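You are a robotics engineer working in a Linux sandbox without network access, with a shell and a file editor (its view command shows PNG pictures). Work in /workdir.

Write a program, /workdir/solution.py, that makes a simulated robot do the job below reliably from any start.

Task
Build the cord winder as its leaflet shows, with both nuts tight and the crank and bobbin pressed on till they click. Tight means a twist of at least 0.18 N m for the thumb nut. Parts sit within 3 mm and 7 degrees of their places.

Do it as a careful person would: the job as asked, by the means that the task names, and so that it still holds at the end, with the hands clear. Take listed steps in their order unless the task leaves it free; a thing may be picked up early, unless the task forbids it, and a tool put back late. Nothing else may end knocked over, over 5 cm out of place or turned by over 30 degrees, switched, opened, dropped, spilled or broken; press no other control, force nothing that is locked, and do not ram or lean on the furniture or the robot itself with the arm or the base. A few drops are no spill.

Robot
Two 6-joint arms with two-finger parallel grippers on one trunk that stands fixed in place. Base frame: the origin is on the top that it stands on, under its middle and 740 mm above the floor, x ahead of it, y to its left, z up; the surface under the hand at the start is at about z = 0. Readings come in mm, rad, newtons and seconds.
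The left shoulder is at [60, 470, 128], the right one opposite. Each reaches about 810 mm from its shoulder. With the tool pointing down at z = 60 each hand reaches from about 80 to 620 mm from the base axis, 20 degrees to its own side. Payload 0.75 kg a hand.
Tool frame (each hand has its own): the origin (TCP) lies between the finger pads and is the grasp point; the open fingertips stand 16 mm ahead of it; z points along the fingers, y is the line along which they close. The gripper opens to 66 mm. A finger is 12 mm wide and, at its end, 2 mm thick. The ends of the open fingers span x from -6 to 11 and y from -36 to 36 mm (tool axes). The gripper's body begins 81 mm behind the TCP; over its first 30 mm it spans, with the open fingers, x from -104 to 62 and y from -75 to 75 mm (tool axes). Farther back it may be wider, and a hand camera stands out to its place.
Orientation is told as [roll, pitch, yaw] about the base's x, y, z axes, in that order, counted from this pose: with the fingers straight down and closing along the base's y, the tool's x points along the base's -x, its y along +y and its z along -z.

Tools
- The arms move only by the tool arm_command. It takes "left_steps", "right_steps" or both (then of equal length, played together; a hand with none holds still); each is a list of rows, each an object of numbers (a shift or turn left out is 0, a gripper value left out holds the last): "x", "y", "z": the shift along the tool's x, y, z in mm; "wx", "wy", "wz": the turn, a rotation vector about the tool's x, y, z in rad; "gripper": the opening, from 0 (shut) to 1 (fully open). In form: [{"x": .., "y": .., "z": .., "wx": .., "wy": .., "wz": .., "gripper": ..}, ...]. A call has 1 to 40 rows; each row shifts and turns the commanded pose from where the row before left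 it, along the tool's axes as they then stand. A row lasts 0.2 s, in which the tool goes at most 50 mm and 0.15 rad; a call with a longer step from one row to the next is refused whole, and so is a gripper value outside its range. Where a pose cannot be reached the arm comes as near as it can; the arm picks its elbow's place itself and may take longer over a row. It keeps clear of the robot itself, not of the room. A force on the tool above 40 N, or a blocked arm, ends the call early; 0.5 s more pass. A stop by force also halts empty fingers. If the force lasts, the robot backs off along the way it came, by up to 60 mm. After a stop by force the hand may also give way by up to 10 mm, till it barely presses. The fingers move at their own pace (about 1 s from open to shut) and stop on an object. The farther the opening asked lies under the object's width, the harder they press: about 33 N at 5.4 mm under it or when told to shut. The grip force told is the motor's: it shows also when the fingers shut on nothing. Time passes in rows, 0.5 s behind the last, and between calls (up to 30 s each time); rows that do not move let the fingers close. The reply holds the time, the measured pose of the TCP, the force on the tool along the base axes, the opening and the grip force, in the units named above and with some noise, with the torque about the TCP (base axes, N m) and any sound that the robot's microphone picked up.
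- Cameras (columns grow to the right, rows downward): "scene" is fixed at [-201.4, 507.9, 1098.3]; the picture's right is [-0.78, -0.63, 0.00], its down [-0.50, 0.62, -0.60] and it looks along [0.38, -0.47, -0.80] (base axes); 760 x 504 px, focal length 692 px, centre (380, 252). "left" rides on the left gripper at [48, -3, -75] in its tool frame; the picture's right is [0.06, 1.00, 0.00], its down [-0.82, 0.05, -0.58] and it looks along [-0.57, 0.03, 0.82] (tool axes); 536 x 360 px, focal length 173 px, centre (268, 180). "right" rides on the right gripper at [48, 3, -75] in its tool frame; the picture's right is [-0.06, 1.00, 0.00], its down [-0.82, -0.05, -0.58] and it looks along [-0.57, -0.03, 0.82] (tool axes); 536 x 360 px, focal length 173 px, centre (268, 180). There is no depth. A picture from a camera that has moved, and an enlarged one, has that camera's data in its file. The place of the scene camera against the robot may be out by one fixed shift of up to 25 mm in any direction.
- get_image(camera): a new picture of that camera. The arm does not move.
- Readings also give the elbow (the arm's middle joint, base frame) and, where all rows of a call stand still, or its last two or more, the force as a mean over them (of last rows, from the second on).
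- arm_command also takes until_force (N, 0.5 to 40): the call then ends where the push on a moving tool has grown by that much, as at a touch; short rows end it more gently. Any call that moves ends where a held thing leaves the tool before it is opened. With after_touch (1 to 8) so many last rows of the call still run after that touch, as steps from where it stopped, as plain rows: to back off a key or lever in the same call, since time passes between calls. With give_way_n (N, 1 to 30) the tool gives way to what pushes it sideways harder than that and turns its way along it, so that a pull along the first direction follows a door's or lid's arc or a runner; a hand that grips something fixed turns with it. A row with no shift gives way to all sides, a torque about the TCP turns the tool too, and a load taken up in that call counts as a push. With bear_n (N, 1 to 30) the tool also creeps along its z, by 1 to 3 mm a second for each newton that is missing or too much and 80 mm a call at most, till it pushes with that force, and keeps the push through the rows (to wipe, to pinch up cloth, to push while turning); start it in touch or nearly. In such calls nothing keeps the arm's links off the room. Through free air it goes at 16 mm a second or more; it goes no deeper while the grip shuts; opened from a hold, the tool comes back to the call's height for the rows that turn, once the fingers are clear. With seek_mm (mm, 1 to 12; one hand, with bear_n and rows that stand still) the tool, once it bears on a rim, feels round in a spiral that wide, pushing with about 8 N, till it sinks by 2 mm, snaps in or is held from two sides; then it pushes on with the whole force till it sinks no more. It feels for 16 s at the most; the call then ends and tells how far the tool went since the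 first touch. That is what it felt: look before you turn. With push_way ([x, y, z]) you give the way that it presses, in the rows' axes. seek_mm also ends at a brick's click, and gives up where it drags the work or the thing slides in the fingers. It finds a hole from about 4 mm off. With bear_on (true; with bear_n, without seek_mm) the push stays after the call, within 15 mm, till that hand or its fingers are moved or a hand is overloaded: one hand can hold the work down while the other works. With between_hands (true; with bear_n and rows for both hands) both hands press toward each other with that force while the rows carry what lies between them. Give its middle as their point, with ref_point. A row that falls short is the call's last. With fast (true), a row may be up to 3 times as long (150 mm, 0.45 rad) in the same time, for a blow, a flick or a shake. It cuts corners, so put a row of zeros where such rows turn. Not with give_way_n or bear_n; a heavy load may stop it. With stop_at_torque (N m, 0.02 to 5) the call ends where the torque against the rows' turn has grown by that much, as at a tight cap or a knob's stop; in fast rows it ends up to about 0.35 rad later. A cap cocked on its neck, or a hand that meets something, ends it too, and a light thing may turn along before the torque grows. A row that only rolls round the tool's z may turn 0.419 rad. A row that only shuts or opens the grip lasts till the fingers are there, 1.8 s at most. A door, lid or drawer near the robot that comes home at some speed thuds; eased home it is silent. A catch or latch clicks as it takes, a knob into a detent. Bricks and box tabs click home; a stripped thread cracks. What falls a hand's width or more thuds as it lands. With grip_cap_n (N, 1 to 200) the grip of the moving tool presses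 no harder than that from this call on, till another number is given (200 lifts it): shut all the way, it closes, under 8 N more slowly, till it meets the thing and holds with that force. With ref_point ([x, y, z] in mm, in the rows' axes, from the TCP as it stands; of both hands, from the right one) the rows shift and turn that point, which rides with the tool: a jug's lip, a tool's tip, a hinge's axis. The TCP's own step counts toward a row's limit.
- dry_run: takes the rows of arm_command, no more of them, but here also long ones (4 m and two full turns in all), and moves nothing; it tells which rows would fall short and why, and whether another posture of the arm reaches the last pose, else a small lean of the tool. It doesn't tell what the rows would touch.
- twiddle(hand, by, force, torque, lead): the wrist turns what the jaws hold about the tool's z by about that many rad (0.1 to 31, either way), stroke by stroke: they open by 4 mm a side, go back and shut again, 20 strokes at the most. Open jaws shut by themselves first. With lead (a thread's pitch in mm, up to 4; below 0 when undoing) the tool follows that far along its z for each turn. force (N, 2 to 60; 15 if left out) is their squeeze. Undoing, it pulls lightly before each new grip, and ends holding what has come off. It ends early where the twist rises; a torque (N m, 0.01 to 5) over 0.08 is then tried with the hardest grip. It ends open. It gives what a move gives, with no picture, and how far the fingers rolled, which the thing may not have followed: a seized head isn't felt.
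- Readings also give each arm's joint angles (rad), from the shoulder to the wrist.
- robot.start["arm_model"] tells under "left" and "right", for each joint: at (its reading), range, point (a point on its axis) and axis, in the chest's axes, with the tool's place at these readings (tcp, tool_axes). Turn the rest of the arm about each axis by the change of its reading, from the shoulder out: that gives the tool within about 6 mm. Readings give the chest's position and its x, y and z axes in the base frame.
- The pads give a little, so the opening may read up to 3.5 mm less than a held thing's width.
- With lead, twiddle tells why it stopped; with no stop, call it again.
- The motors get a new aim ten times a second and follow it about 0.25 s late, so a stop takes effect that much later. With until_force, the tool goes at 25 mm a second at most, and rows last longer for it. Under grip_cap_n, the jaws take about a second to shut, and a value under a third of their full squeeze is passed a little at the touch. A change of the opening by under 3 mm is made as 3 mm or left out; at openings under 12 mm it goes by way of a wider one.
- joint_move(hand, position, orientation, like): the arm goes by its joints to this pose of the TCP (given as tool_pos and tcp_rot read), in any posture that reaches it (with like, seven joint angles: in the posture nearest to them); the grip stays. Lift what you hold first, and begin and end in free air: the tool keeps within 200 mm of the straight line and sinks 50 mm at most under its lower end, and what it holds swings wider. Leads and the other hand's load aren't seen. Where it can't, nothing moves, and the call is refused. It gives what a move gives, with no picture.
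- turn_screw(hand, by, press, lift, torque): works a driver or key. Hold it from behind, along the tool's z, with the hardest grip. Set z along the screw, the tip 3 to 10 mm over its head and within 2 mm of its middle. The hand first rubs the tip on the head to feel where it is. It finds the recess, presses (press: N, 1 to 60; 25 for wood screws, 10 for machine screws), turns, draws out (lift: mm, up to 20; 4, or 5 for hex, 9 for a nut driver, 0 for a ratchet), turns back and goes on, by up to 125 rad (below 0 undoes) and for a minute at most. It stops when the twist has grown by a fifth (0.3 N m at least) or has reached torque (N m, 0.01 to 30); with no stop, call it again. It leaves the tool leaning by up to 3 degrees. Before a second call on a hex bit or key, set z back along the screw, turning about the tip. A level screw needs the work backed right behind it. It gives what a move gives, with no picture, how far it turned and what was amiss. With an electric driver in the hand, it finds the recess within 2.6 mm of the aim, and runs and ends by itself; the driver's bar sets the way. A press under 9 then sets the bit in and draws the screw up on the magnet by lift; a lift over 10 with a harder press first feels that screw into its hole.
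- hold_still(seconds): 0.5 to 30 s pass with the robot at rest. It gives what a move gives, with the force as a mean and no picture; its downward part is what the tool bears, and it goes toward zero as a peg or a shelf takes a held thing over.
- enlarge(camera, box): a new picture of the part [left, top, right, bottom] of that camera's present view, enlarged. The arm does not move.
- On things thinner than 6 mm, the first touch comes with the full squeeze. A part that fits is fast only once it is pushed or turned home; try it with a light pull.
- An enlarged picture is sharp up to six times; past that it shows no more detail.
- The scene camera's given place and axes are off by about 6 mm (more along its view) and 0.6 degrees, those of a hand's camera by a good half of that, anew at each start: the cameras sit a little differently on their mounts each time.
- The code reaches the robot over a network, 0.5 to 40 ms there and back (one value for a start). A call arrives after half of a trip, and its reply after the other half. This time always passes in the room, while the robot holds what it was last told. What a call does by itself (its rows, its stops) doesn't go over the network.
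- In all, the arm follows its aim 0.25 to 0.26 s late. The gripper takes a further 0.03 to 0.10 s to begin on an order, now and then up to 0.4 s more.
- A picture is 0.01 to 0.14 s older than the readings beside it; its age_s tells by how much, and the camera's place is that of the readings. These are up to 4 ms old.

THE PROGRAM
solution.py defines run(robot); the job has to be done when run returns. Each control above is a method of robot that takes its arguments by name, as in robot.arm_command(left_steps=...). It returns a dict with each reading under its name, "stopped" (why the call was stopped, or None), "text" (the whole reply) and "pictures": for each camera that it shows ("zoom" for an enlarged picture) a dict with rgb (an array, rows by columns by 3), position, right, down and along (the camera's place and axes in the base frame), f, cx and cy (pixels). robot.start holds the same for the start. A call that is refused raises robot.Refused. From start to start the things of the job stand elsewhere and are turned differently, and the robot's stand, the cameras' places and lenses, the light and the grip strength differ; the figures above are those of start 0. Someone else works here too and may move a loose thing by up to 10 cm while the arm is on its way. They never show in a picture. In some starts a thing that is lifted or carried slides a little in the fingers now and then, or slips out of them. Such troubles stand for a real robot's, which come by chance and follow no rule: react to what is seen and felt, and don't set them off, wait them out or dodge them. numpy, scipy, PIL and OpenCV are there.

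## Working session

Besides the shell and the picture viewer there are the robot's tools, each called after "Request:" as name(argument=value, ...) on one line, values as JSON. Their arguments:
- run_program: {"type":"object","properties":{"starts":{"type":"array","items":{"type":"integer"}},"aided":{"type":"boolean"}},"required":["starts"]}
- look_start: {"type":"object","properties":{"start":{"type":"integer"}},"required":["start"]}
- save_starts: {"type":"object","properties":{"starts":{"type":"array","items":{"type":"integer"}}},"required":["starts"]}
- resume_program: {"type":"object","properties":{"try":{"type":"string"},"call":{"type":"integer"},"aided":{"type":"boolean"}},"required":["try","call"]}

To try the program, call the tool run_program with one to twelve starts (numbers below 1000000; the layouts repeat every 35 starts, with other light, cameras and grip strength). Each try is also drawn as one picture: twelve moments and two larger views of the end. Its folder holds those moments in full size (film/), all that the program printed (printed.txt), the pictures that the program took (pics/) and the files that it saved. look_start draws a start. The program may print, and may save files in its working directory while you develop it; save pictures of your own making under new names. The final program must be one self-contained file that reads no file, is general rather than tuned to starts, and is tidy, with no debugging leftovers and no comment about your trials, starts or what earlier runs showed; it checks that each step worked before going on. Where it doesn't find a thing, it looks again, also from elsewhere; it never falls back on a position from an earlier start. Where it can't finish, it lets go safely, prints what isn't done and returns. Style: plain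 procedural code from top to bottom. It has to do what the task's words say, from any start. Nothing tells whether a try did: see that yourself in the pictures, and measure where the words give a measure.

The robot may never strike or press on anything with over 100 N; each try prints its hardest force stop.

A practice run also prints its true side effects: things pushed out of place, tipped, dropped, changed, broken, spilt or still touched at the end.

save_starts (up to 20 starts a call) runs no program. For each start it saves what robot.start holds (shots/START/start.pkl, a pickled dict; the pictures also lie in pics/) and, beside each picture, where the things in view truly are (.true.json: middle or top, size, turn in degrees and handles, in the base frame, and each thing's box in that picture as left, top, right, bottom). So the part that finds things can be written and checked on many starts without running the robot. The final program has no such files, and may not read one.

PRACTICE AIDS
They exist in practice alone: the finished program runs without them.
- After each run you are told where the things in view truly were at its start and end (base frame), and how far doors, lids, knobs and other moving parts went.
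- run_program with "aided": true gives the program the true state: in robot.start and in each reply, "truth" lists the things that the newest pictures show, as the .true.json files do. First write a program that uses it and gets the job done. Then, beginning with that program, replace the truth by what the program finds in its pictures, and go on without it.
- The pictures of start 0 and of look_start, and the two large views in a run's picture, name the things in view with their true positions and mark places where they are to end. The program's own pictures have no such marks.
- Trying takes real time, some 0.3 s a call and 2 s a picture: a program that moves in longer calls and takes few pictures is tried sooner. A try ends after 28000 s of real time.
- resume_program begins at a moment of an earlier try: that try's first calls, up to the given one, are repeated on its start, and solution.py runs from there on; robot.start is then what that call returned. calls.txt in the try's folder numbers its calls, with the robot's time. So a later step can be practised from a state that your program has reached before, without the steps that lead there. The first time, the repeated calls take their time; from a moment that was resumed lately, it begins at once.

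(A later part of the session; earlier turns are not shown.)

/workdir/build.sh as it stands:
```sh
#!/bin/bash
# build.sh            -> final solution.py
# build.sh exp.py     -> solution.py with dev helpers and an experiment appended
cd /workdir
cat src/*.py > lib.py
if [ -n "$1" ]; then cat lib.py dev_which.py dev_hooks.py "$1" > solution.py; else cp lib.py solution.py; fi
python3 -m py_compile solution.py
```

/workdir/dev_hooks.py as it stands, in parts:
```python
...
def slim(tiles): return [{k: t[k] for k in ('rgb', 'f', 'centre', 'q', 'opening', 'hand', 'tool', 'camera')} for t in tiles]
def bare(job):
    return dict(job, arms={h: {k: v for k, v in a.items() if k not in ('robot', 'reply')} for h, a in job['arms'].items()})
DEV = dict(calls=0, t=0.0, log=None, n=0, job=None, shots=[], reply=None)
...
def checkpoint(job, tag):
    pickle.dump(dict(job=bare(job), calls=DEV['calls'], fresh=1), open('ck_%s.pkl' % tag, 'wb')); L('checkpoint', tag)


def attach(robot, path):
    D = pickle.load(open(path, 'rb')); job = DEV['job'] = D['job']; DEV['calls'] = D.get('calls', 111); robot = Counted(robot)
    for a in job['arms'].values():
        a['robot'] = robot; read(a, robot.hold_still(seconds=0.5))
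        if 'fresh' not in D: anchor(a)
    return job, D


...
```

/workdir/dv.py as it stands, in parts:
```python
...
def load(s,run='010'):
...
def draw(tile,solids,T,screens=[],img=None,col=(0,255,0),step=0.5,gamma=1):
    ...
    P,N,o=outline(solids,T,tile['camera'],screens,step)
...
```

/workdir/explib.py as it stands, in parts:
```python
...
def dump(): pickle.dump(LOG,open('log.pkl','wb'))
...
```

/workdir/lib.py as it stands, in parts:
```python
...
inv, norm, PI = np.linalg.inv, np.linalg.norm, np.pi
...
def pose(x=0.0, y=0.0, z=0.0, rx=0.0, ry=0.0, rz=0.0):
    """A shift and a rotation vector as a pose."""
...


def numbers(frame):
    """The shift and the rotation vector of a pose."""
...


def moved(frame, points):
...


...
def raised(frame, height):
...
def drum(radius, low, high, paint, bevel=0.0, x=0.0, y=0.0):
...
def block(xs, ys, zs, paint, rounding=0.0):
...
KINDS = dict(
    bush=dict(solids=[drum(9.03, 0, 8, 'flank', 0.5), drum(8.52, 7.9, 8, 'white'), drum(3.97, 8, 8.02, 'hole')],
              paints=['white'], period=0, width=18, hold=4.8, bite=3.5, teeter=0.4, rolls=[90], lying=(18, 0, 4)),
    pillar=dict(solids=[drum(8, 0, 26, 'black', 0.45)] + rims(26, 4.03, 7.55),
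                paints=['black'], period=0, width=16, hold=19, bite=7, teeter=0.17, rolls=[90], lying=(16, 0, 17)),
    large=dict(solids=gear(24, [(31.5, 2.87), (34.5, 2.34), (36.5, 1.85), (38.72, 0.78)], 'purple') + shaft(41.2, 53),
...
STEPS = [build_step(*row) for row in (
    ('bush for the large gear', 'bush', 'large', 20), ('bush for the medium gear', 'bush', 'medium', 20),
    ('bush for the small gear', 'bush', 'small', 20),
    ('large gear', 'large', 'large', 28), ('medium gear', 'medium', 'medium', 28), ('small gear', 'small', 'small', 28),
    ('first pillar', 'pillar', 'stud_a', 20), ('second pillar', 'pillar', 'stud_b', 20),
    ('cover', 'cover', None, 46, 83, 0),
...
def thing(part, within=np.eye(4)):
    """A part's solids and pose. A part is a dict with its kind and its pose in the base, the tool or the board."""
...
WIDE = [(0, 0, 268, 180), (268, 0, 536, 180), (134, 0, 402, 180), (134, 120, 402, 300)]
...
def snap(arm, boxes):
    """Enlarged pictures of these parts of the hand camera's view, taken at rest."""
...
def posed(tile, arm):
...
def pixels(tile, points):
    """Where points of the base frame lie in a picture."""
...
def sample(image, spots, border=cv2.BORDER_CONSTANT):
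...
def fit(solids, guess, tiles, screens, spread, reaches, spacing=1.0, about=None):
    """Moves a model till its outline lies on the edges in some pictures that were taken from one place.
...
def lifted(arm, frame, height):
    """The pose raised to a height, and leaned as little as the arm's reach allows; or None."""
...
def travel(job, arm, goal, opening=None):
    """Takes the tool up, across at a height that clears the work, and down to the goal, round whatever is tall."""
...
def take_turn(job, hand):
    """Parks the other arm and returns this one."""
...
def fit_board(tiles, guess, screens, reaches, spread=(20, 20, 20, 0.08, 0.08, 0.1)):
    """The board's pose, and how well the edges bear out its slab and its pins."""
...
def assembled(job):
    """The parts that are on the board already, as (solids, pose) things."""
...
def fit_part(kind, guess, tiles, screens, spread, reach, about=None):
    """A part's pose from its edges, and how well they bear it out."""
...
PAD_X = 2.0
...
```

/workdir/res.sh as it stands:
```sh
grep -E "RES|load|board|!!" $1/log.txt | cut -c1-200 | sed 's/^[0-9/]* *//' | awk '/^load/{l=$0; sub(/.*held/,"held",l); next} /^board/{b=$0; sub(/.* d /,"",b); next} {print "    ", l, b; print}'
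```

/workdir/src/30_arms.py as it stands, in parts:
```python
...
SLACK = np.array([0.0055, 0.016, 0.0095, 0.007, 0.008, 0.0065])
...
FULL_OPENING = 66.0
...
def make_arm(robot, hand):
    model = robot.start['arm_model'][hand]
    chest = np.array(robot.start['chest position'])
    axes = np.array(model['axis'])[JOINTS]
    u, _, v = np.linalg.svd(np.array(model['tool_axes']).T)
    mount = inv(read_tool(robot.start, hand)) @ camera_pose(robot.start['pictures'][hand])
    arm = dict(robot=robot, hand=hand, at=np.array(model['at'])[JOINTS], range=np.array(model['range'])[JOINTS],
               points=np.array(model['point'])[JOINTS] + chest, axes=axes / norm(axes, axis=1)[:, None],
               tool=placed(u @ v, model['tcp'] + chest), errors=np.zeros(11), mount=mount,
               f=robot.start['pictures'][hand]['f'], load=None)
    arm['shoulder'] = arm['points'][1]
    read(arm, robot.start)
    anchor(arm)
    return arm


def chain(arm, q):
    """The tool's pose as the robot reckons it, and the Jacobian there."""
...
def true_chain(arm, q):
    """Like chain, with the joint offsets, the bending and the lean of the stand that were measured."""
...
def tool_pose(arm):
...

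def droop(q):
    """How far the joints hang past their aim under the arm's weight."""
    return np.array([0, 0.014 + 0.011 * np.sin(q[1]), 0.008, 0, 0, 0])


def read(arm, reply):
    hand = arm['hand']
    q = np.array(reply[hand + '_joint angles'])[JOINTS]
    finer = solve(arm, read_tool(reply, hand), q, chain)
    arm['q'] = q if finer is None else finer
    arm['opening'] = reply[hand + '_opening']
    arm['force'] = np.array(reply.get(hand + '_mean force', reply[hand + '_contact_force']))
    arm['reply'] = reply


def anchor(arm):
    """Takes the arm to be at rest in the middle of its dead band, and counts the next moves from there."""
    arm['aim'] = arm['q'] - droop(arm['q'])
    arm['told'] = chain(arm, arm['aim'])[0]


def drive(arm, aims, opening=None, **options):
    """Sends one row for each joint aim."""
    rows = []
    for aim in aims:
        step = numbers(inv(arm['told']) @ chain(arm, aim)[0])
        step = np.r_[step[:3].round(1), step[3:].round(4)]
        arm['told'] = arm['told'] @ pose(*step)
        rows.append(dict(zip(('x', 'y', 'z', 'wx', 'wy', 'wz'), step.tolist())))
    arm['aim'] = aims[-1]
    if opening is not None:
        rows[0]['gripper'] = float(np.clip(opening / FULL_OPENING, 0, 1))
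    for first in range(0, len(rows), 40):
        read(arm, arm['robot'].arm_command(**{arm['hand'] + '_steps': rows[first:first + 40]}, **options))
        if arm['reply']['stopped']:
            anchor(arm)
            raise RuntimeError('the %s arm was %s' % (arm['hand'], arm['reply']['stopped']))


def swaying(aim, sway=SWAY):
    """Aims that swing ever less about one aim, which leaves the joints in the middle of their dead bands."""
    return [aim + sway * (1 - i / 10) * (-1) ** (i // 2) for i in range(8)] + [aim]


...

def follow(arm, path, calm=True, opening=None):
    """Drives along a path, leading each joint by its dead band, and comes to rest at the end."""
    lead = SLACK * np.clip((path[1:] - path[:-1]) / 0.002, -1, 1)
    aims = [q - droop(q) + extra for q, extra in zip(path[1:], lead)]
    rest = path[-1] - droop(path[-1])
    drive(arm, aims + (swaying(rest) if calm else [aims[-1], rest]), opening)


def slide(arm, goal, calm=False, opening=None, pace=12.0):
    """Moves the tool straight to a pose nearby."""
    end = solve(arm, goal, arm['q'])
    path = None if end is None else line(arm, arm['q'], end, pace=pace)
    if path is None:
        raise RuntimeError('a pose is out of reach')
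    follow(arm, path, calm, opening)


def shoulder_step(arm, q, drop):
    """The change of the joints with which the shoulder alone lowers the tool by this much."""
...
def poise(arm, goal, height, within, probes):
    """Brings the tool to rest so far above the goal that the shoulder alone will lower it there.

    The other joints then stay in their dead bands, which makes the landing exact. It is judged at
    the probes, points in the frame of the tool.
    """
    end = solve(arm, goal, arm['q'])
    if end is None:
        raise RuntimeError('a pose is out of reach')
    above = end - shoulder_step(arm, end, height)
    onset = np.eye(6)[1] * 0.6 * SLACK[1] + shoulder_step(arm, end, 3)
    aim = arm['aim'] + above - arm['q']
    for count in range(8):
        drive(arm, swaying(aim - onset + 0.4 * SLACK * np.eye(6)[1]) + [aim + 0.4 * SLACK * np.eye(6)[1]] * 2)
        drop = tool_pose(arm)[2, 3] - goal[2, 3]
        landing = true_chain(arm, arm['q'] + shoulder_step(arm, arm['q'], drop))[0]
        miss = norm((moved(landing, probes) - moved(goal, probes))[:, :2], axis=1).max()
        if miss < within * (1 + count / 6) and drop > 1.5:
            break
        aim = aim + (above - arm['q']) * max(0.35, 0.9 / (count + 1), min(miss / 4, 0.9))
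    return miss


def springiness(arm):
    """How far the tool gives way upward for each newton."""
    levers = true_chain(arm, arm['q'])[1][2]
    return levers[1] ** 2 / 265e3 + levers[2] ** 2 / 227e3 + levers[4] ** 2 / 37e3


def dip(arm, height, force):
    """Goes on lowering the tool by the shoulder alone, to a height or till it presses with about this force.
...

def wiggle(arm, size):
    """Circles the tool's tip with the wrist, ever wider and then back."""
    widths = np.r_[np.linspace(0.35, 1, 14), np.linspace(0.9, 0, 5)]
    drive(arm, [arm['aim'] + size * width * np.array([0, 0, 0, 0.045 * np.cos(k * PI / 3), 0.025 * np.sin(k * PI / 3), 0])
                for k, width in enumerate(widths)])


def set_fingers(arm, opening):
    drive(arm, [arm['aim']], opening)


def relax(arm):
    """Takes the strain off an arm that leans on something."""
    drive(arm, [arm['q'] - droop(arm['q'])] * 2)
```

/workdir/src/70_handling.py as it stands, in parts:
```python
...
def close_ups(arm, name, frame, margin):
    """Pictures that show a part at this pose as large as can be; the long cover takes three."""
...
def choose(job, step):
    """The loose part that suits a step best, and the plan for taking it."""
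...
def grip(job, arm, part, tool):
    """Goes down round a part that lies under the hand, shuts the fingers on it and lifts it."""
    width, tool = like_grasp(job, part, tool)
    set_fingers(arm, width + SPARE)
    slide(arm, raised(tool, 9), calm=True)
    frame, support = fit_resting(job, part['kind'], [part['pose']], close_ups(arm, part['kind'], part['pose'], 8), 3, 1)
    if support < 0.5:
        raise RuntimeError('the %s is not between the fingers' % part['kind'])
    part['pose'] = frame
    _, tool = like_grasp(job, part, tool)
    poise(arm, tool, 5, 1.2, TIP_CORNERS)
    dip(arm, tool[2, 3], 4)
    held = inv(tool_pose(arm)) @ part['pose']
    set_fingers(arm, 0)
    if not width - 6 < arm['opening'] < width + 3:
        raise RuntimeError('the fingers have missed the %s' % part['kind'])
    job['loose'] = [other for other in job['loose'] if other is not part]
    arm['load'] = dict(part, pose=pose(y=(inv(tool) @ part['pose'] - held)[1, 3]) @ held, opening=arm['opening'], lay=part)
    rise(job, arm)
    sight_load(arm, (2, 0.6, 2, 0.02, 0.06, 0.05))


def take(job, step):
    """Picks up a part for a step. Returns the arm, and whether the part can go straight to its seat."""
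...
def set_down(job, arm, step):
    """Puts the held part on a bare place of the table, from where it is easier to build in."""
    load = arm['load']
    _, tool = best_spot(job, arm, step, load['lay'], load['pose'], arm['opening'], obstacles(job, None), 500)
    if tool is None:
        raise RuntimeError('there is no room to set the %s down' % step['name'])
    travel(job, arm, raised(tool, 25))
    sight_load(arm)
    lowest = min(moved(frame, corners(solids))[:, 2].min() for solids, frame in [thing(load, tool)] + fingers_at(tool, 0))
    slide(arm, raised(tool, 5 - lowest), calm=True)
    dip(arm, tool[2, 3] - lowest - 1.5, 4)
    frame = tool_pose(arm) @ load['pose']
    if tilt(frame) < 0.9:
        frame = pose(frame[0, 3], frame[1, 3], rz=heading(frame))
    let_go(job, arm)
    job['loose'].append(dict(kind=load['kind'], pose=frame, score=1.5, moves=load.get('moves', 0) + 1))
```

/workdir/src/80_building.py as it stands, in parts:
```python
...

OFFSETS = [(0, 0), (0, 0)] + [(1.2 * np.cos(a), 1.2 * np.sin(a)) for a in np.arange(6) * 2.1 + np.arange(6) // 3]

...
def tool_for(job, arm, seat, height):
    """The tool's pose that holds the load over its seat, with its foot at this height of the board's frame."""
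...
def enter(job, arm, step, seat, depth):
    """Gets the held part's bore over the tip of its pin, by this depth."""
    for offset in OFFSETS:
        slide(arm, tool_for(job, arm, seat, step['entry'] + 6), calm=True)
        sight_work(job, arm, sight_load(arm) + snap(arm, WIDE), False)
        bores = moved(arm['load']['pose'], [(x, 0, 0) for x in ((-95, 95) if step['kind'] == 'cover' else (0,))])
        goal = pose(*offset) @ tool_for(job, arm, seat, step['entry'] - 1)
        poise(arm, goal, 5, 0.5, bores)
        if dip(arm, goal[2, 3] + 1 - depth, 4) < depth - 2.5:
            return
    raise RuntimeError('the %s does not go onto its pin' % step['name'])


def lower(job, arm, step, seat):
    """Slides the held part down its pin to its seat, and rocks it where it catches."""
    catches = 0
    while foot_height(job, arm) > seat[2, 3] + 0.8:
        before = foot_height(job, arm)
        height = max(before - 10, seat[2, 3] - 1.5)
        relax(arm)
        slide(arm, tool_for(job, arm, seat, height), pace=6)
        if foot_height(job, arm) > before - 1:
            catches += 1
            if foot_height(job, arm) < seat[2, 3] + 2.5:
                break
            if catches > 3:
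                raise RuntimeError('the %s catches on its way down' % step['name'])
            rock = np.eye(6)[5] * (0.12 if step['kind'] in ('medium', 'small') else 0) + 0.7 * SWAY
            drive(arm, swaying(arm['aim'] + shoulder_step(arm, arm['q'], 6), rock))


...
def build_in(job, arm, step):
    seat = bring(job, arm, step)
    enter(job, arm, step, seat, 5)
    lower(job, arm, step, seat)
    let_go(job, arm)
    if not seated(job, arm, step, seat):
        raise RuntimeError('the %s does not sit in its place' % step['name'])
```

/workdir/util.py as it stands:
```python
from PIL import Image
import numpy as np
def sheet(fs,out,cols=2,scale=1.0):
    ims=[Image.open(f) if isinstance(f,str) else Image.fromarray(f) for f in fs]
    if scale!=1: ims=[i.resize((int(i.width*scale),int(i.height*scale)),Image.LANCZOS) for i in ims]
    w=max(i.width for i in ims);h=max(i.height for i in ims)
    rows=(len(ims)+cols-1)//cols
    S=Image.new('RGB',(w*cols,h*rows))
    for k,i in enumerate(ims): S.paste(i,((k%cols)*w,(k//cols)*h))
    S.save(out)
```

Request:
resume_program(try="runs/016_start2", call=463)

```text
start 2: the program crashed; ended at 759 s after 85 calls; force stops 0; side effects: cw pillar2 is still touched; picture: runs/019_start2/film.png
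truly, at the start (base frame, mm): winder base middle [284.0, -79.0, 33.0], turned 86.0 degrees; white bush middle [64.0, -330.0, 4.0], turned -68.0 degrees; white bush middle [69.0, -129.0, 4.0], turned 162.0 degrees; white bush middle [394.0, -274.0, 4.0], turned -113.0 degrees; large gear middle [255.0, 254.0, 27.0], turned -5.0 degrees; medium gear middle [323.0, 117.0, 9.0], turned -89.0 degrees; small gear middle [448.0, 153.0, 28.0], turned 24.0 degrees; black pillar middle [90.0, -292.0, 13.0], turned -150.0 degrees; black pillar middle [329.0, -438.0, 13.0], turned -58.0 degrees; gear cover middle [409.0, -79.0, 15.0], turned -87.0 degrees; cord spool middle [255.0, -264.0, 25.0], turned 95.0 degrees; cord guide middle [264.0, 166.0, 28.0], turned -69.0 degrees; thumb nut middle [178.0, -108.0, 7.0], turned -108.0 degrees; thumb nut middle [156.0, -334.0, 7.0], turned -126.0 degrees; crank middle [203.0, 134.0, 10.0], turned -20.0 degrees; empty bobbin middle [372.0, -364.0, 15.0], turned 176.0 degrees
truly, at the end (base frame, mm): winder base middle [283.0, -80.0, 33.0], turned 86.0 degrees; white bush middle [285.0, -49.0, 24.0], turned 137.0 degrees; large gear middle [279.0, -143.0, 55.0], turned -139.0 degrees; medium gear middle [283.0, -85.0, 37.0], turned 34.0 degrees; small gear middle [285.0, -49.0, 56.0], turned -94.0 degrees; black pillar middle [90.0, -292.0, 13.0], turned -150.0 degrees; black pillar middle [276.0, -196.0, 85.0], turned 24.0 degrees; gear cover middle [409.0, -79.0, 15.0], turned -87.0 degrees; cord spool middle [255.0, -264.0, 25.0], turned 95.0 degrees; cord guide middle [264.0, 166.0, 28.0], turned -69.0 degrees; thumb nut middle [178.0, -108.0, 7.0], turned -108.0 degrees; thumb nut middle [156.0, -334.0, 7.0], turned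 -126.0 degrees; crank middle [203.0, 134.0, 10.0], turned -20.0 degrees; empty bobbin middle [372.0, -364.0, 15.0], turned 176.0 degrees; pink peg bar middle [286.0, 374.0, 13.0], turned -92.0 degrees; cover rest middle [409.0, -82.0, 6.0], turned -87.0 degrees
Traceback (most recent call last):
  File "solution.py", line 1648, in run
    c = DEV['calls']; miss = poise(arm, goal, 5, 0.5, bores); c = DEV['calls'] - c
                             ~~~~~^^^^^^^^^^^^^^^^^^^^^^^^^^
  File "solution.py", line 1567, in g
    try: r = f(*a, **k)
             ~^^^^^^^^^
  File "solution.py", line 411, in poise
    drive(arm, swaying(aim - onset + 0.4 * SLACK * np.eye(6)[1]) + [aim + 0.4 * SLACK * np.eye(6)[1]] * 2)
    ~~~~~^^^^^^^^^^^^^^^^^^^^^^^^^^^^^^^^^^^^^^^^^^^^^^^^^^^^^^^^^^^^^^^^^^^^^^^^^^^^^^^^^^^^^^^^^^^^^^^^^
  File "solution.py", line 346, in drive
    read(arm, arm['robot'].arm_command(**{arm['hand'] + '_steps': rows[first:first + 40]}, **options))
              ~~~~~~~~~~~~~~~~~~~~~~~~^^^^^^^^^^^^^^^^^^^^^^^^^^^^^^^^^^^^^^^^^^^^^^^^^^^^^^^^^^^^^^^
  File "solution.py", line 1555, in g
    r = f(*a, **k); DEV['t'] = r.get('t', DEV['t'])
Refused: row 1 steps farther than a row can; nothing moved
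```

```bash
cd /workdir && bash res.sh runs/019_start2
```

```text
     held [2.6 -0.1 28.5] open 14.7 [0.3 0.4 0.4 0.0 -0.0 -0.0]
RES r 1.2 a 0 calls 3 [1.7 1.4 4.1] -> [1.5 1.1 -0.7] f 8.7 wiggle [1.9 2.2 -0.8] f 12.2 then [1.9 2.3 -0.9]
     held [3.1 -0.1 28.4] open 14.7 [-0.1 -0.2 -0.3 0.0 -0.0 0.0]
RES r 1.2 a 90 calls 1 [0.5 2.0 4.1] -> [0.3 1.7 -0.2] f 8.1 wiggle [2.0 3.1 -0.4] f 7.1 then [2.1 3.3 -0.5]
     held [3.4 -0.0 28.4] open 14.7 [0.2 -0.3 0.3 0.0 -0.0 -0.0]
RES r 1.2 a 180 calls 6 [-1.1 0.9 4.4] -> [-0.7 0.9 -0.5] f 12.9 wiggle [-1.4 -0.7 -4.5] f 3.1 then [-1.4 -0.7 -4.5]
```

```bash
cd /workdir/runs/019_start2 && tail -22 log.txt | cut -c1-200; python3 - <<'E'
from PIL import Image
import numpy as np,glob
f=sorted(glob.glob('v*_load.jpg'))[-2:]
Image.fromarray(np.hstack([np.array(Image.open(x)) for x in f])).save('/workdir/pics/c.png')
E
```

```text
485/685   load sup 0.72 d [0.0 -0.0 -0.1 -0.1 -0.0 0.0] held [2.6 -0.1 28.5] open 14.7
490/686   board slab 0.81 pins 0.67 d [1.7 -0.3 0.2 0.5 0.4 0.2]
493/690   load sup 0.71 d [-0.0 0.0 -0.0 -0.0 0.0 -0.0] held [2.6 -0.1 28.5] open 14.7
498/691   board slab 0.81 pins 0.67 d [0.3 0.4 0.4 0.0 -0.0 -0.0]
501/700   poise miss 0.66 calls 3
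504/703   dip left 4.3 calls 3 force [-2.9 -4.0 8.7] off [-1.2 -0.1
506/708   dip left 4.1 calls 1 force [-3.3 -4.1 14.8] off [-2.4 -0.4
506/708 RES r 1.2 a 0 calls 3 [1.7 1.4 4.1] -> [1.5 1.1 -0.7] f 8.7 wiggle [1.9 2.2 -0.8] f 12.2 then [1.9 2.3 -0.9]
510/713   load sup 0.73 d [-0.1 -0.5 0.1 -1.6 0.3 0.0] held [3.1 -0.1 28.4] open 14.7
515/714   board slab 0.81 pins 0.67 d [-0.1 -0.2 -0.3 0.0 -0.0 0.0]
516/717   poise miss 0.12 calls 1
518/718   dip left 4.8 calls 2 force [-5.4 -6.3 8.1] off [-0.6 -0.3
520/724   dip left 4.5 calls 1 force [-4.0 -5.1 11.4] off [-2.3 -1.8
520/724 RES r 1.2 a 90 calls 1 [0.5 2.0 4.1] -> [0.3 1.7 -0.2] f 8.1 wiggle [2.0 3.1 -0.4] f 7.1 then [2.1 3.3 -0.5]
524/728   load sup 0.72 d [-0.1 -0.3 0.0 -0.9 0.2 0.0] held [3.4 -0.0 28.4] open 14.7
529/730   board slab 0.82 pins 0.64 d [0.2 -0.3 0.3 0.0 -0.0 -0.0]
535/746   poise miss 0.53 calls 6
537/748   dip left 4.5 calls 2 force [-2.8 -2.3 12.9] off [-1.0 -0.4
538/752   dip left 0.5 calls 0 force [-0.9 0.2 3.1] off [0.8 0.1 
538/752 RES r 1.2 a 180 calls 6 [-1.1 0.9 4.4] -> [-0.7 0.9 -0.5] f 12.9 wiggle [-1.4 -0.7 -4.5] f 3.1 then [-1.4 -0.7 -4.5]
542/757   load sup 0.75 d [-0.2 -2.0 0.4 -6.0 0.7 0.0] held [5.4 -0.0 27.9] open 14.7
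547/758   board slab 0.81 pins 0.58 d [0.0 0.3 -1.5 -0.1 -0.4 -0.2]
```

View /workdir/pics/c.png

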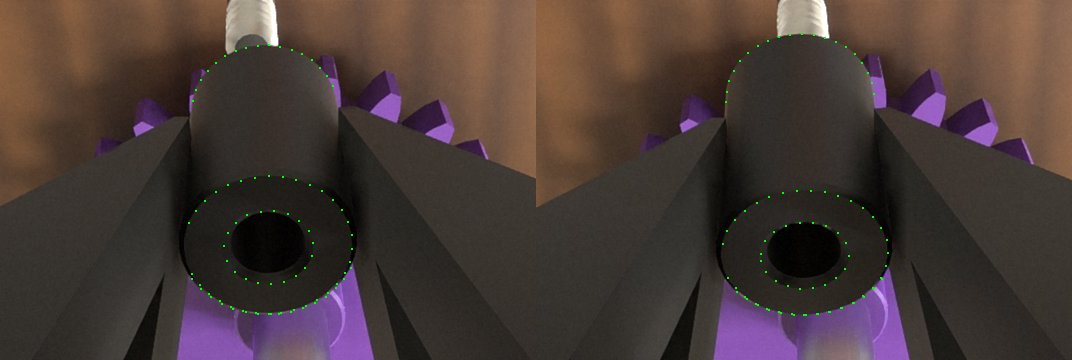

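```bash
cd /workdir && cat > t24.py <<'E'
from dv import *
import lib,glob
F=lambda v:'['+' '.join('%5.2f'%x for x in np.ravel(v))+']'
def mk(power):
    def edges(tile, spots, normals, shrink):
        if ('soft', shrink, power) not in tile:
            tile['soft', shrink, power] = cv2.GaussianBlur((tile['rgb'].astype(np.float32) + 8)**power, (0, 0), 0.7 * shrink)
        offsets = np.arange(-10.0, 11.0)
        lines = spots[:, None] + normals[:, None] * offsets[:, None] * shrink
        aside = (normals @ [[0, 1], [-1, 0]])[:, None] * 1.5 * shrink
        values = sum(sample(tile['soft', shrink, power], lines + k * aside, cv2.BORDER_REPLICATE) for k in (-1, 0, 1)) / 3
        raw = (values[:, 2:] - values[:, :-2]) / 2
        def size(change):
            grey = change.mean(2, keepdims=True)
            return np.sqrt(grey[..., 0] ** 2 + 4 * ((change - grey) ** 2).sum(2))
        slope=size(raw); norm_=size(raw*0.5/power*values[:,1:-1]**(0.5/power-1))
        before, here, after = slope[:, :-2], slope[:, 1:-1], slope[:, 2:]
        h=norm_[:,1:-1]
        peak = (here > before) & (here >= after) & (h > 0.05)
        where = offsets[2:-2] + peak * 0.5 * (before - after) / np.minimum(before - 2 * here + after, -1e-6)
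        return where, peak * h ** 2 / (h ** 2 + 0.15 ** 2) * np.sqrt(h / (norm_.max(1, keepdims=True) + 1e-6))
    return edges
for f in sorted(glob.glob('runs/016_start2/in_*.pkl')):
    D=pickle.load(open(f,'rb')); job=D['job']; arm=job['arms'][D['hand']]; load=arm['load']; seat=D['seat']
    tiles=[posed(t,arm) for t in D['tiles']]; tool=tiles[0]['tool']
    for power in (0.5,1,1.6):
        lib.edges=mk(power)
        frame, sup = fit_part(KINDS[load['kind']], tool @ load['pose'], tiles[:1], [], (2, 0.4, 2, 0.01, 0.06, 0.02), 2.5, tool @ pose(PAD_X, 0, 10))
        b,s1,s2 = fit_board(tiles, job['board'], assembled(job) + [thing(load, tool)], (1.5, 0.8), (0.7, 0.7, 0.5, 0.003, 0.003, 0.004))
        d=frame[:3,3]-moved(b,np.r_[seat[:2,3],(inv(b)@frame)[2,3]])
        print(load['kind'],power,'off',F((tool[:3,:3].T@d)[:2]),'z %.2f'%(inv(b)@frame)[2,3],'load',F((inv(tool)@frame)[:3,3]),'board z %.2f'%moved(b,seat[:3,3]*(1,1,0))[2],'%.2f %.2f %.2f'%(sup,s1,s2))
E
python3 t24.py
```

```text
large 0.5 off [ 0.47 -0.05] z 34.86 load [ 9.06 -0.00 25.36] board z -0.37 0.80 0.83 0.53
large 1 off [ 0.40 -0.02] z 34.76 load [ 9.04  0.01 25.43] board z -0.32 0.80 0.83 0.53
large 1.6 off [ 0.34  0.02] z 34.66 load [ 9.01  0.01 25.50] board z -0.27 0.79 0.83 0.52
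medium 0.5 off [ 0.58 -0.05] z 49.25 load [ 6.79  0.04 25.39] board z -0.22 0.79 0.83 0.53
medium 1 off [ 0.53 -0.05] z 49.18 load [ 6.78  0.04 25.37] board z -0.13 0.80 0.83 0.53
medium 1.6 off [ 0.51 -0.04] z 49.12 load [ 6.77  0.04 25.34] board z -0.04 0.79 0.82 0.53
small 0.5 off [ 0.50 -0.34] z 36.82 load [ 4.09  0.10 25.81] board z -0.37 0.78 0.83 0.56
small 1 off [ 0.50 -0.41] z 36.80 load [ 4.14  0.09 25.70] board z -0.24 0.78 0.82 0.57
small 1.6 off [ 0.50 -0.38] z 36.79 load [ 4.18  0.08 25.62] board z -0.17 0.78 0.83 0.54
pillar 0.5 off [ 0.73 -0.05] z 64.39 load [ 7.68 -0.10 21.11] board z 0.09 0.61 0.81 0.57
pillar 1 off [ 0.78  0.08] z 64.18 load [ 7.72 -0.10 20.99] board z 0.43 0.61 0.81 0.56
pillar 1.6 off [ 0.80  0.17] z 63.90 load [ 7.73 -0.10 21.06] board z 0.63 0.61 0.80 0.53
pillar 0.5 off [-0.41 -0.48] z 57.69 load [-2.70 -0.05 27.10] board z 0.23 0.73 0.84 0.70
pillar 1 off [-0.39 -0.51] z 57.73 load [-2.67 -0.05 27.03] board z 0.27 0.73 0.84 0.70
pillar 1.6 off [-0.37 -0.53] z 57.81 load [-2.62 -0.06 26.93] board z 0.29 0.71 0.84 0.68
```

```bash
cd /workdir && python3 - <<'E'
s=open('src/30_arms.py').read()
s=s.replace("f=robot.start['pictures'][hand]['f'], load=None)","f=robot.start['pictures'][hand]['f'], trim=np.zeros(6), load=None)")
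a=s.index('def droop('); b=s.index('def read(')
s=s[:a]+'''def aim_for(arm, q):
    """The aim about which the joints hang at these angles, in the middle of their dead bands."""
    return q - (0, 0.014 + 0.011 * np.sin(q[1]), 0.008, 0, 0, 0) + arm['trim']


def retrim(arm, q, share):
    """Learns from how the joints have missed the angles that they were to come to rest at."""
    arm['trim'] = np.clip(arm['trim'] + share * (q - arm['q']), -0.04, 0.04)


'''+s[b:]
s=s.replace("""    arm['aim'] = arm['q'] - droop(arm['q'])
    arm['told']""","""    arm['trim'] = np.zeros(6)
    arm['aim'] = aim_for(arm, arm['q'])
    arm['told']""")
a=s.index('def drive('); b=s.index('def swaying(')
s=s[:a]+'''def drive(arm, aims, opening=None, **options):
    """Sends a row for each joint aim, or more where it is too far for one."""
    rows = []
    for aim in aims:
        step = numbers(inv(arm['told']) @ chain(arm, aim)[0])
        for part in np.linspace(arm['aim'], aim, int(max(norm(step[:3]) / 45, norm(step[3:]) / 0.135)) + 2)[1:]:
            step = numbers(inv(arm['told']) @ chain(arm, part)[0])
            step = np.r_[step[:3].round(1), step[3:].round(4)]
            arm['told'] = arm['told'] @ pose(*step)
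            rows.append(dict(zip(('x', 'y', 'z', 'wx', 'wy', 'wz'), step.tolist())))
        arm['aim'] = aim
    if opening is not None:
        rows[0]['gripper'] = float(np.clip(opening / FULL_OPENING, 0, 1))
    for first in range(0, len(rows), 40):
        read(arm, arm['robot'].arm_command(**{arm['hand'] + '_steps': rows[first:first + 40]}, **options))
        if arm['reply']['stopped']:
            anchor(arm)
            raise RuntimeError('the %s arm was %s' % (arm['hand'], arm['reply']['stopped']))


'''+s[b:]
a=s.index('def follow('); b=s.index('def slide(')
s=s[:a]+'''def follow(arm, path, calm=True, opening=None):
    """Drives along a path, leading each joint by its dead band, and comes to rest at the end."""
    leads = 0.8 * SLACK * np.clip((path[1:] - path[:-1]) / 0.002, -1, 1)
    aims = [aim_for(arm, q) + lead for q, lead in zip(path[1:], leads)]
    rest = aim_for(arm, path[-1])
    drive(arm, aims + (swaying(rest) if calm else [aims[-1], rest]), opening)
    if calm:
        retrim(arm, path[-1], 0.5)


'''+s[b:]
a=s.index("    onset = np.eye(6)[1]"); b=s.index('def springiness(')
s=s[:a]+'''    for count in range(8):
        aim = aim_for(arm, above)
        drive(arm, swaying(aim - shoulder_step(arm, end, 3)) + [aim + 0.8 * SLACK * np.eye(6)[1]] * 2)
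        drop = tool_pose(arm)[2, 3] - goal[2, 3]
        landing = true_chain(arm, arm['q'] + shoulder_step(arm, arm['q'], drop))[0]
        miss = norm((moved(landing, probes) - moved(goal, probes))[:, :2], axis=1).max()
        if miss < within * (1 + count / 6) and drop > 1.5:
            break
        retrim(arm, above, np.clip(miss / 4, 0.4, 0.8))
    return miss


'''+s[b:]
a=s.index('def wiggle('); b=s.index('def set_fingers')
s=s[:a]+s[b:]
s=s.replace("drive(arm, [arm['q'] - droop(arm['q'])] * 2)","drive(arm, [aim_for(arm, arm['q'])] * 2)")
open('src/30_arms.py','w').write(s)
s=open('src/70_handling.py').read()
s=s.replace("dip(arm, tool[2, 3], 4)","dip(arm, tool[2, 3], 3)").replace("lowest - 1.5, 4)","lowest - 1.5, 3)")
open('src/70_handling.py','w').write(s)
s=open('src/80_building.py').read()
s=s.replace("1 - depth, 4)","1 - depth, 2.5)")
s=s.replace("        slide(arm, tool_for(job, arm, seat, step['entry'] + 6), calm=True)","        slide(arm, tool_for(job, arm, seat, step['entry'] + 7), calm=True)")
s=s.replace("""        relax(arm)
        slide(arm, tool_for(job, arm, seat, height), pace=6)""","""        slide(arm, tool_for(job, arm, seat, height), pace=6)""")
s=s.replace("enter(job, arm, step, seat, 5)","enter(job, arm, step, seat, 6)").replace("< depth - 2.5:","< depth - 3:")
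s=s.replace("(1.2 * np.cos(a), 1.2 * np.sin(a))","(0.9 * np.cos(a), 0.9 * np.sin(a))")
open('src/80_building.py','w').write(s)
s=open('dev_hooks.py').read()
s=s.replace("a['robot'] = robot; read(","a.setdefault('trim', np.zeros(6)); a['robot'] = robot; read(")
open('dev_hooks.py','w').write(s)
E
grep -n droop src/*.py
cat > exp.py <<'E'


def run(robot):
    job, D = attach(robot, '/workdir/runs/016_start2/ck_463.pkl')
    DEV['probe'] = 1
    while len(job['built']) < 8:
        step = STEPS[len(job['built'])]
        arm, direct = take(job, step)
        if direct: build_in(job, arm, step)
        else: set_down(job, arm, step)
    checkpoint(job, str(DEV['calls']))
    part, (arm, tool, direct) = choose(job, STEPS[8])
    take_turn(job, arm['hand'])
    shots = []
    for h in (job['top'] + 26, 40):
        if h == 40: slide(arm, raised(tool, 25), calm=True)
        else: travel(job, arm, lifted(arm, tool, h), FULL_OPENING)
        shots.append(slim(snap(arm, WIDE) + close_ups(arm, 'cover', part['pose'], 8)))
    pickle.dump(dict(shots=shots, job=bare(job), part=part), open('cover.pkl', 'wb'))
E
./build.sh exp.py
```

```text
(no output)
```

Request:
resume_program(try="runs/016_start2", call=463)

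```text
start 2: the program ran to its end; ended at 911 s after 230 calls; force stops 0; side effects: none; picture: runs/020_start2/film.png
truly, at the start (base frame, mm): winder base middle [284.0, -79.0, 33.0], turned 86.0 degrees; white bush middle [64.0, -330.0, 4.0], turned -68.0 degrees; white bush middle [69.0, -129.0, 4.0], turned 162.0 degrees; white bush middle [394.0, -274.0, 4.0], turned -113.0 degrees; large gear middle [255.0, 254.0, 27.0], turned -5.0 degrees; medium gear middle [323.0, 117.0, 9.0], turned -89.0 degrees; small gear middle [448.0, 153.0, 28.0], turned 24.0 degrees; black pillar middle [90.0, -292.0, 13.0], turned -150.0 degrees; black pillar middle [329.0, -438.0, 13.0], turned -58.0 degrees; gear cover middle [409.0, -79.0, 15.0], turned -87.0 degrees; cord spool middle [255.0, -264.0, 25.0], turned 95.0 degrees; cord guide middle [264.0, 166.0, 28.0], turned -69.0 degrees; thumb nut middle [178.0, -108.0, 7.0], turned -108.0 degrees; thumb nut middle [156.0, -334.0, 7.0], turned -126.0 degrees; crank middle [203.0, 134.0, 10.0], turned -20.0 degrees; empty bobbin middle [372.0, -364.0, 15.0], turned 176.0 degrees
truly, at the end (base frame, mm): winder base middle [284.0, -80.0, 33.0], turned 86.0 degrees; large gear middle [280.0, -143.0, 55.0], turned -139.0 degrees; medium gear middle [283.0, -85.0, 37.0], turned 35.0 degrees; small gear middle [286.0, -49.0, 56.0], turned -93.0 degrees; black pillar middle [288.0, -8.0, 33.0], turned 26.0 degrees; black pillar middle [276.0, -197.0, 33.0], turned 28.0 degrees; gear cover middle [409.0, -79.0, 15.0], turned -87.0 degrees; cord spool middle [255.0, -264.0, 25.0], turned 95.0 degrees; cord guide middle [264.0, 166.0, 28.0], turned -69.0 degrees; thumb nut middle [178.0, -108.0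, 7.0], turned -108.0 degrees; thumb nut middle [156.0, -334.0, 7.0], turned -126.0 degrees; crank middle [203.0, 134.0, 10.0], turned -20.0 degrees; empty bobbin middle [372.0, -364.0, 15.0], turned 176.0 degrees; cover rest middle [409.0, -82.0, 6.0], turned -87.0 degrees; winder leaflet middle [558.0, -161.0, 133.0], turned -90.0 degrees; pink peg bar middle [286.0, 374.0, 13.0], turned -92.0 degrees
```

```bash
cd /workdir && cut -c1-200 runs/020_start2/log.txt; python3 - <<'E'
from dv import *
D=pickle.load(open('runs/020_start2/cover.pkl','rb'))
Image.fromarray(np.vstack([np.hstack([t['rgb'] for t in s[4:]]) for s in D['shots']])).save('pics/c.png')
E
```

```text
465/646 choose first pillar [334.9 -438.6 13.2] score 1.43 right lean -0 direct 1s
469/658  find ('[-0.8 -0.1 0.3]', 'sup 0.67 score 1.31')
475/670   poise miss 0.45 calls 2
477/671   dip left -0.5 calls 2 force [-3.5 -0.8 1.1] off [0.2 0.7 
478/672   shut to 14.7 force 31.4
482/678   load sup 0.75 d [0.6 -0.1 0.1 0.2 0.0 -0.0] held [1.2 -0.2 27.4] open 14.7
485/685   load sup 0.72 d [0.0 0.0 -0.1 -0.1 0.0 -0.0] held [1.2 -0.2 27.5] open 14.7
490/686   board slab 0.82 pins 0.64 d [1.5 -0.5 0.6 0.2 0.4 0.1]
493/690   load sup 0.73 d [-0.0 -0.0 0.1 -0.0 0.0 0.0] held [1.2 -0.2 27.4] open 14.7
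498/691   board slab 0.81 pins 0.69 d [0.1 0.2 -0.4 0.1 -0.0 -0.0]
500/697   poise miss 0.33 calls 2
503/700   dip left 5.8 calls 3 force [-1.6 -2.1 6.8] off [-0.7 -0.3 
506/704   load sup 0.73 d [-0.0 0.0 0.0 0.0 0.0 -0.0] held [1.2 -0.1 27.4] open 14.7
511/705   board slab 0.81 pins 0.66 d [-0.1 0.3 0.1 0.1 0.0 0.1]
514/713   poise miss 0.60 calls 3
517/716   dip left 5.8 calls 3 force [-5.4 -4.8 7.4] off [-1.0 0.8 
520/720   load sup 0.73 d [0.0 -0.0 0.0 -0.0 0.0 -0.0] held [1.2 -0.2 27.4] open 14.7
525/721   board slab 0.81 pins 0.72 d [0.5 -0.3 0.0 0.1 -0.0 0.0]
528/729   poise miss 0.64 calls 3
530/731   dip left 5.9 calls 2 force [-1.2 -2.7 4.9] off [0.1 -0.6 
533/735   load sup 0.73 d [-0.0 0.0 -0.0 0.0 0.0 -0.0] held [1.2 -0.1 27.4] open 14.7
538/736   board slab 0.81 pins 0.68 d [-0.1 0.2 -0.0 0.0 -0.1 0.0]
541/744   poise miss 0.50 calls 3
543/746   dip left 5.8 calls 2 force [-2.1 -2.8 7.6] off [0.2 -0.6 
546/750   load sup 0.74 d [-0.0 -0.0 0.0 -0.0 0.0 -0.0] held [1.2 -0.1 27.4] open 14.7
551/751   board slab 0.81 pins 0.69 d [-0.0 -0.1 -0.0 0.0 0.0 -0.0]
554/760   poise miss 0.59 calls 3
557/762   dip left 6.0 calls 3 force [-1.8 -4.4 6.2] off [-1.6 -0.7 
560/766   load sup 0.73 d [-0.0 -0.0 -0.0 -0.1 0.0 -0.0] held [1.2 -0.1 27.4] open 14.7
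565/767   board slab 0.81 pins 0.69 d [0.0 0.1 -0.1 0.0 0.0 0.0]
567/773   poise miss 0.51 calls 2
570/776   dip left 6.0 calls 3 force [-3.8 -4.9 5.0] off [-1.2 0.1 
573/779   load sup 0.73 d [-0.0 -0.0 0.0 0.0 0.0 -0.0] held [1.2 -0.1 27.4] open 14.7
578/780   board slab 0.81 pins 0.70 d [-0.4 -0.2 0.0 0.0 0.0 -0.1]
582/792   poise miss 0.21 calls 4
585/794   dip left 5.7 calls 3 force [-3.3 -3.7 9.1] off [-0.2 -0.3 
588/798   load sup 0.73 d [0.0 0.0 -0.1 -0.1 0.0 -0.0] held [1.2 -0.1 27.5] open 14.7
593/799   board slab 0.81 pins 0.70 d [0.4 0.5 0.2 -0.1 -0.0 0.1]
594/802   poise miss 0.50 calls 1
598/806   dip left -0.3 calls 4 force [0.5 -0.8 4.1] off [0.8 -0.0
605/808   entered: pred [1.5 -0.5] seen [1.7 0.0] board moved [-0.2 -0.5 0.2] load moved [0.0 0.0 -0.0]
609/814   lowered to -0.7 calls 4 force [-0.9 -1.0 2.6]
615/821  seated True sup 0.62 d [0.6 -1.7 0.2 0.2 -0.1 -0.5]
615/821 choose second pillar [97.9 -295.1 12.8] score 1.16 right lean 11 direct 0s
618/827  find ('[-3.9 2.8 0.7]', 'sup 0.64 score 1.37')
624/839   poise miss 0.49 calls 2
626/841   dip left 0.1 calls 2 force [0.4 -2.9 2.6] off [-0.2 -0.3 
627/842   shut to 14.7 force 31.2
631/847   load sup 0.73 d [0.1 0.2 0.1 0.0 0.2 0.0] held [-1.8 -0.1 28.4] open 14.7
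635/858   load sup 0.74 d [-0.0 -0.0 0.1 -0.0 0.1 -0.1] held [-1.8 -0.1 28.3] open 14.7
640/859   board slab 0.84 pins 0.71 d [-1.6 -0.3 0.4 -0.2 -0.0 -0.1]
643/863   load sup 0.74 d [-0.0 0.0 0.1 -0.0 0.0 -0.0] held [-1.8 -0.1 28.2] open 14.7
648/864   board slab 0.83 pins 0.71 d [0.1 0.1 0.2 -0.0 0.0 0.1]
651/873   poise miss 0.67 calls 3
655/876   dip left 0.5 calls 4 force [1.8 1.4 2.9] off [-0.3 -0.3 
662/879   entered: pred [-0.3 -0.3] seen [-0.4 -0.4] board moved [0.0 0.0 0.1] load moved [-0.0 -0.0 0.0]
666/885   lowered to 0.7 calls 4 force [0.6 0.7 1.0]
672/892  seated True sup 0.59 d [0.6 0.1 0.6 0.0 0.1 -0.6]
672/892 checkpoint 672
672/892 choose cover [412.2 -77.3 15.0] score 1.59 right lean -0 direct 0s
```

View /workdir/pics/c.png

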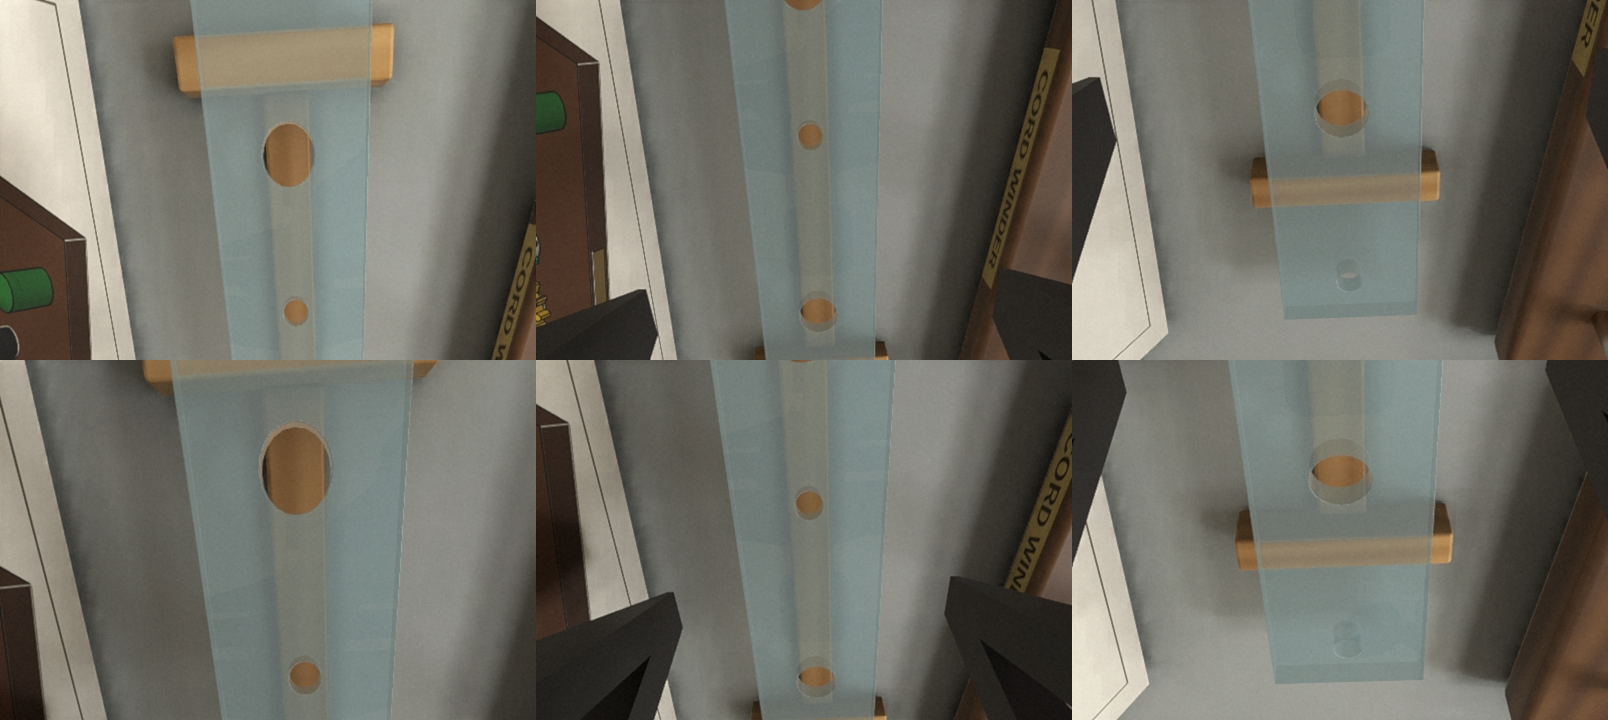

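```bash
cd /workdir/runs/020_start2 && python3 - <<'E'
from PIL import Image
import numpy as np
a=np.array(Image.open('v0593_board.jpg')); b=np.array(Image.open('v0615_seated.jpg'))
W=536
Image.fromarray(np.vstack([np.hstack([a[:,:W],a[:,3*W:4*W],b]),np.hstack([a[:,W:3*W],a[:,4*W:]])])).save('/workdir/pics/c.png')
E
```

```text
(no output)
```

View /workdir/pics/c.png

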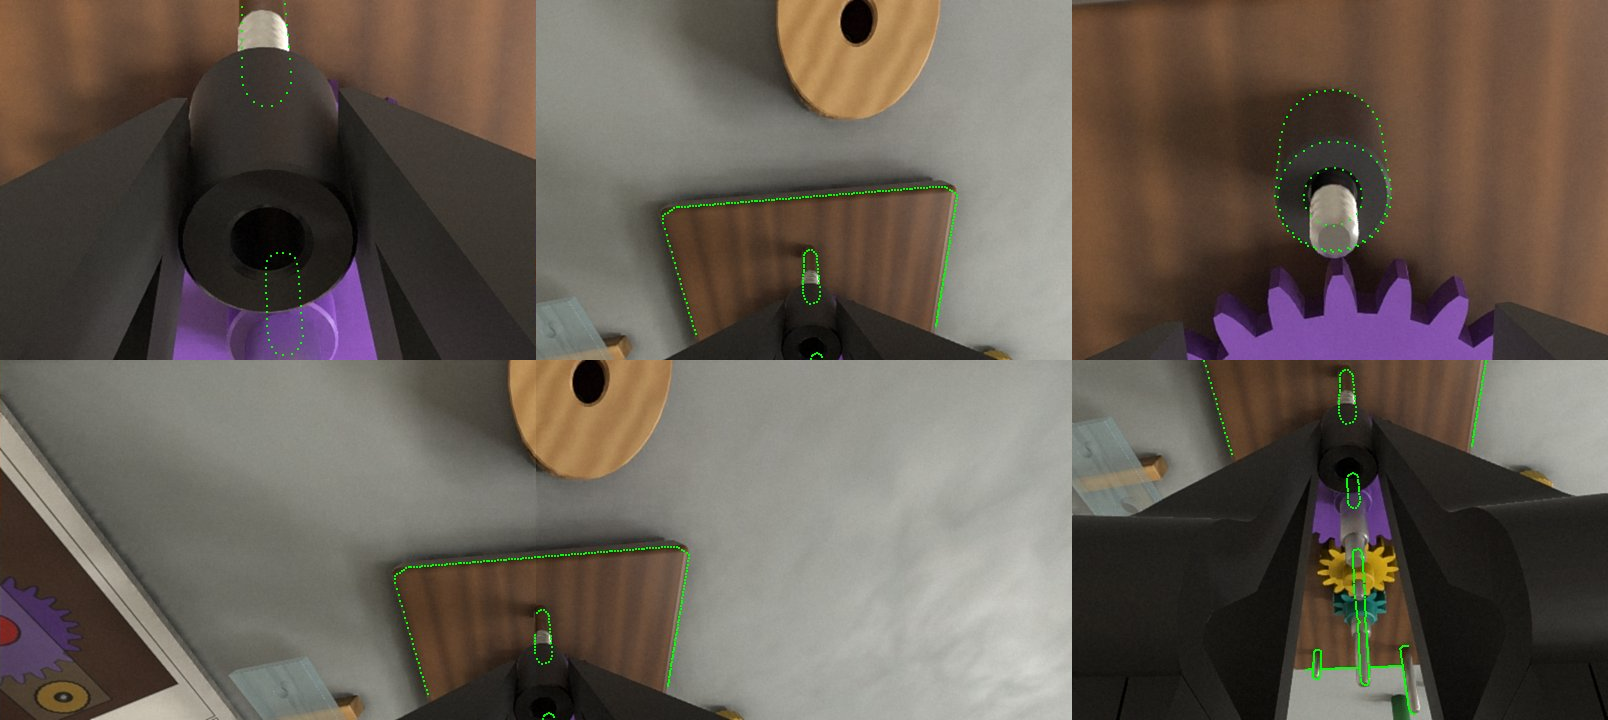

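```bash
cd /workdir && cat > t25.py <<'E'
from dv import *
D=pickle.load(open('runs/020_start2/cover.pkl','rb')); job=D['job']; arm=job['arms']['right']
F=lambda v:'['+' '.join('%5.2f'%x for x in np.ravel(v))+']'
def model(holes): return [block((-109,109),(-20,20),(0,6),'glass')]+[drum(r,z-0.01,z+0.01,'glass',x=x) for x,r in holes for z in (0,6)]
H=[(-95,3.9),(-39.9,7),(17.7,3.9),(54.2,7),(95,3.9)]
ims=[]
for s in D['shots']:
    tiles=[posed(t,arm) for t in s]; res=[]
    for k in (0,1):
        T,sup,own=fit(model(H),D['part']['pose']@pose(rz=PI*k),tiles[4:],[],(5,5,1.5,.012,.012,.05),(7,4,2.2,1.2,0.6),0.8)
        res.append((sup[own>0].mean(),T)); print(k,'%.2f %.2f'%(sup[own==0].mean(),sup[own>0].mean()),F(numbers(T)))
    T=max(res,key=lambda r:r[0])[1]
    for x,r in H:
        for z in (0,6):
            best=[]
            for dx in np.arange(-1.5,1.6,0.15):
                for rr in np.arange(r-1,r+1,0.1):
                    a=np.arange(60)*PI/30; P=np.c_[x+dx+rr*np.cos(a),rr*np.sin(a),a*0+z]; Q=P+0.25*np.c_[np.cos(a),np.sin(a),a*0]; R=2*P-Q
                    v=[]
                    for t in tiles[4:]:
                        u=pixels(t,moved(T,P))
                        if (u>3).all() and (u<(533,357)).all():
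                            im=t['rgb'].astype(np.float32); v.append(norm(sample(im,pixels(t,moved(T,Q))[None])-sample(im,pixels(t,moved(T,R))[None]),axis=2).mean())
                    if v: best.append((np.mean(v),x+dx,rr))
            if best: print('  ',x,z,F(max(best)))
    ims.append(np.hstack([draw(t,model(H),T,step=1.5) for t in tiles[4:]]))
Image.fromarray(np.vstack(ims)).save('pics/c.png')
E
python3 t25.py
```

```text
0 0.83 0.18 [412.60 -79.52 11.07  0.01 -0.01  1.63]
1 0.83 0.39 [412.56 -79.14 11.16  0.00  0.01 -1.51]
   -95 0 [12.22 -95.30  3.60]
   -95 6 [14.05 -95.15  3.50]
   -39.9 0 [21.19 -40.50  6.50]
   -39.9 6 [26.92 -40.65  6.50]
   17.7 0 [29.40 16.20  3.50]
   17.7 6 [34.24 16.95  3.50]
   54.2 0 [69.24 53.75  6.60]
   54.2 6 [68.66 53.45  6.30]
0 0.83 0.15 [412.61 -79.64 11.07  0.01 -0.01  1.63]
1 0.83 0.38 [412.53 -78.42 10.75  0.00  0.01 -1.51]
   -95 0 [ 7.81 -95.30  3.60]
   -95 6 [11.81 -95.15  3.40]
   -39.9 0 [20.61 -40.20  6.60]
   -39.9 6 [27.04 -40.20  6.50]
   17.7 0 [35.23 16.20  3.70]
   17.7 6 [35.06 17.70  3.50]
   54.2 0 [71.91 54.65  6.60]
   54.2 6 [70.73 54.20  6.20]
```

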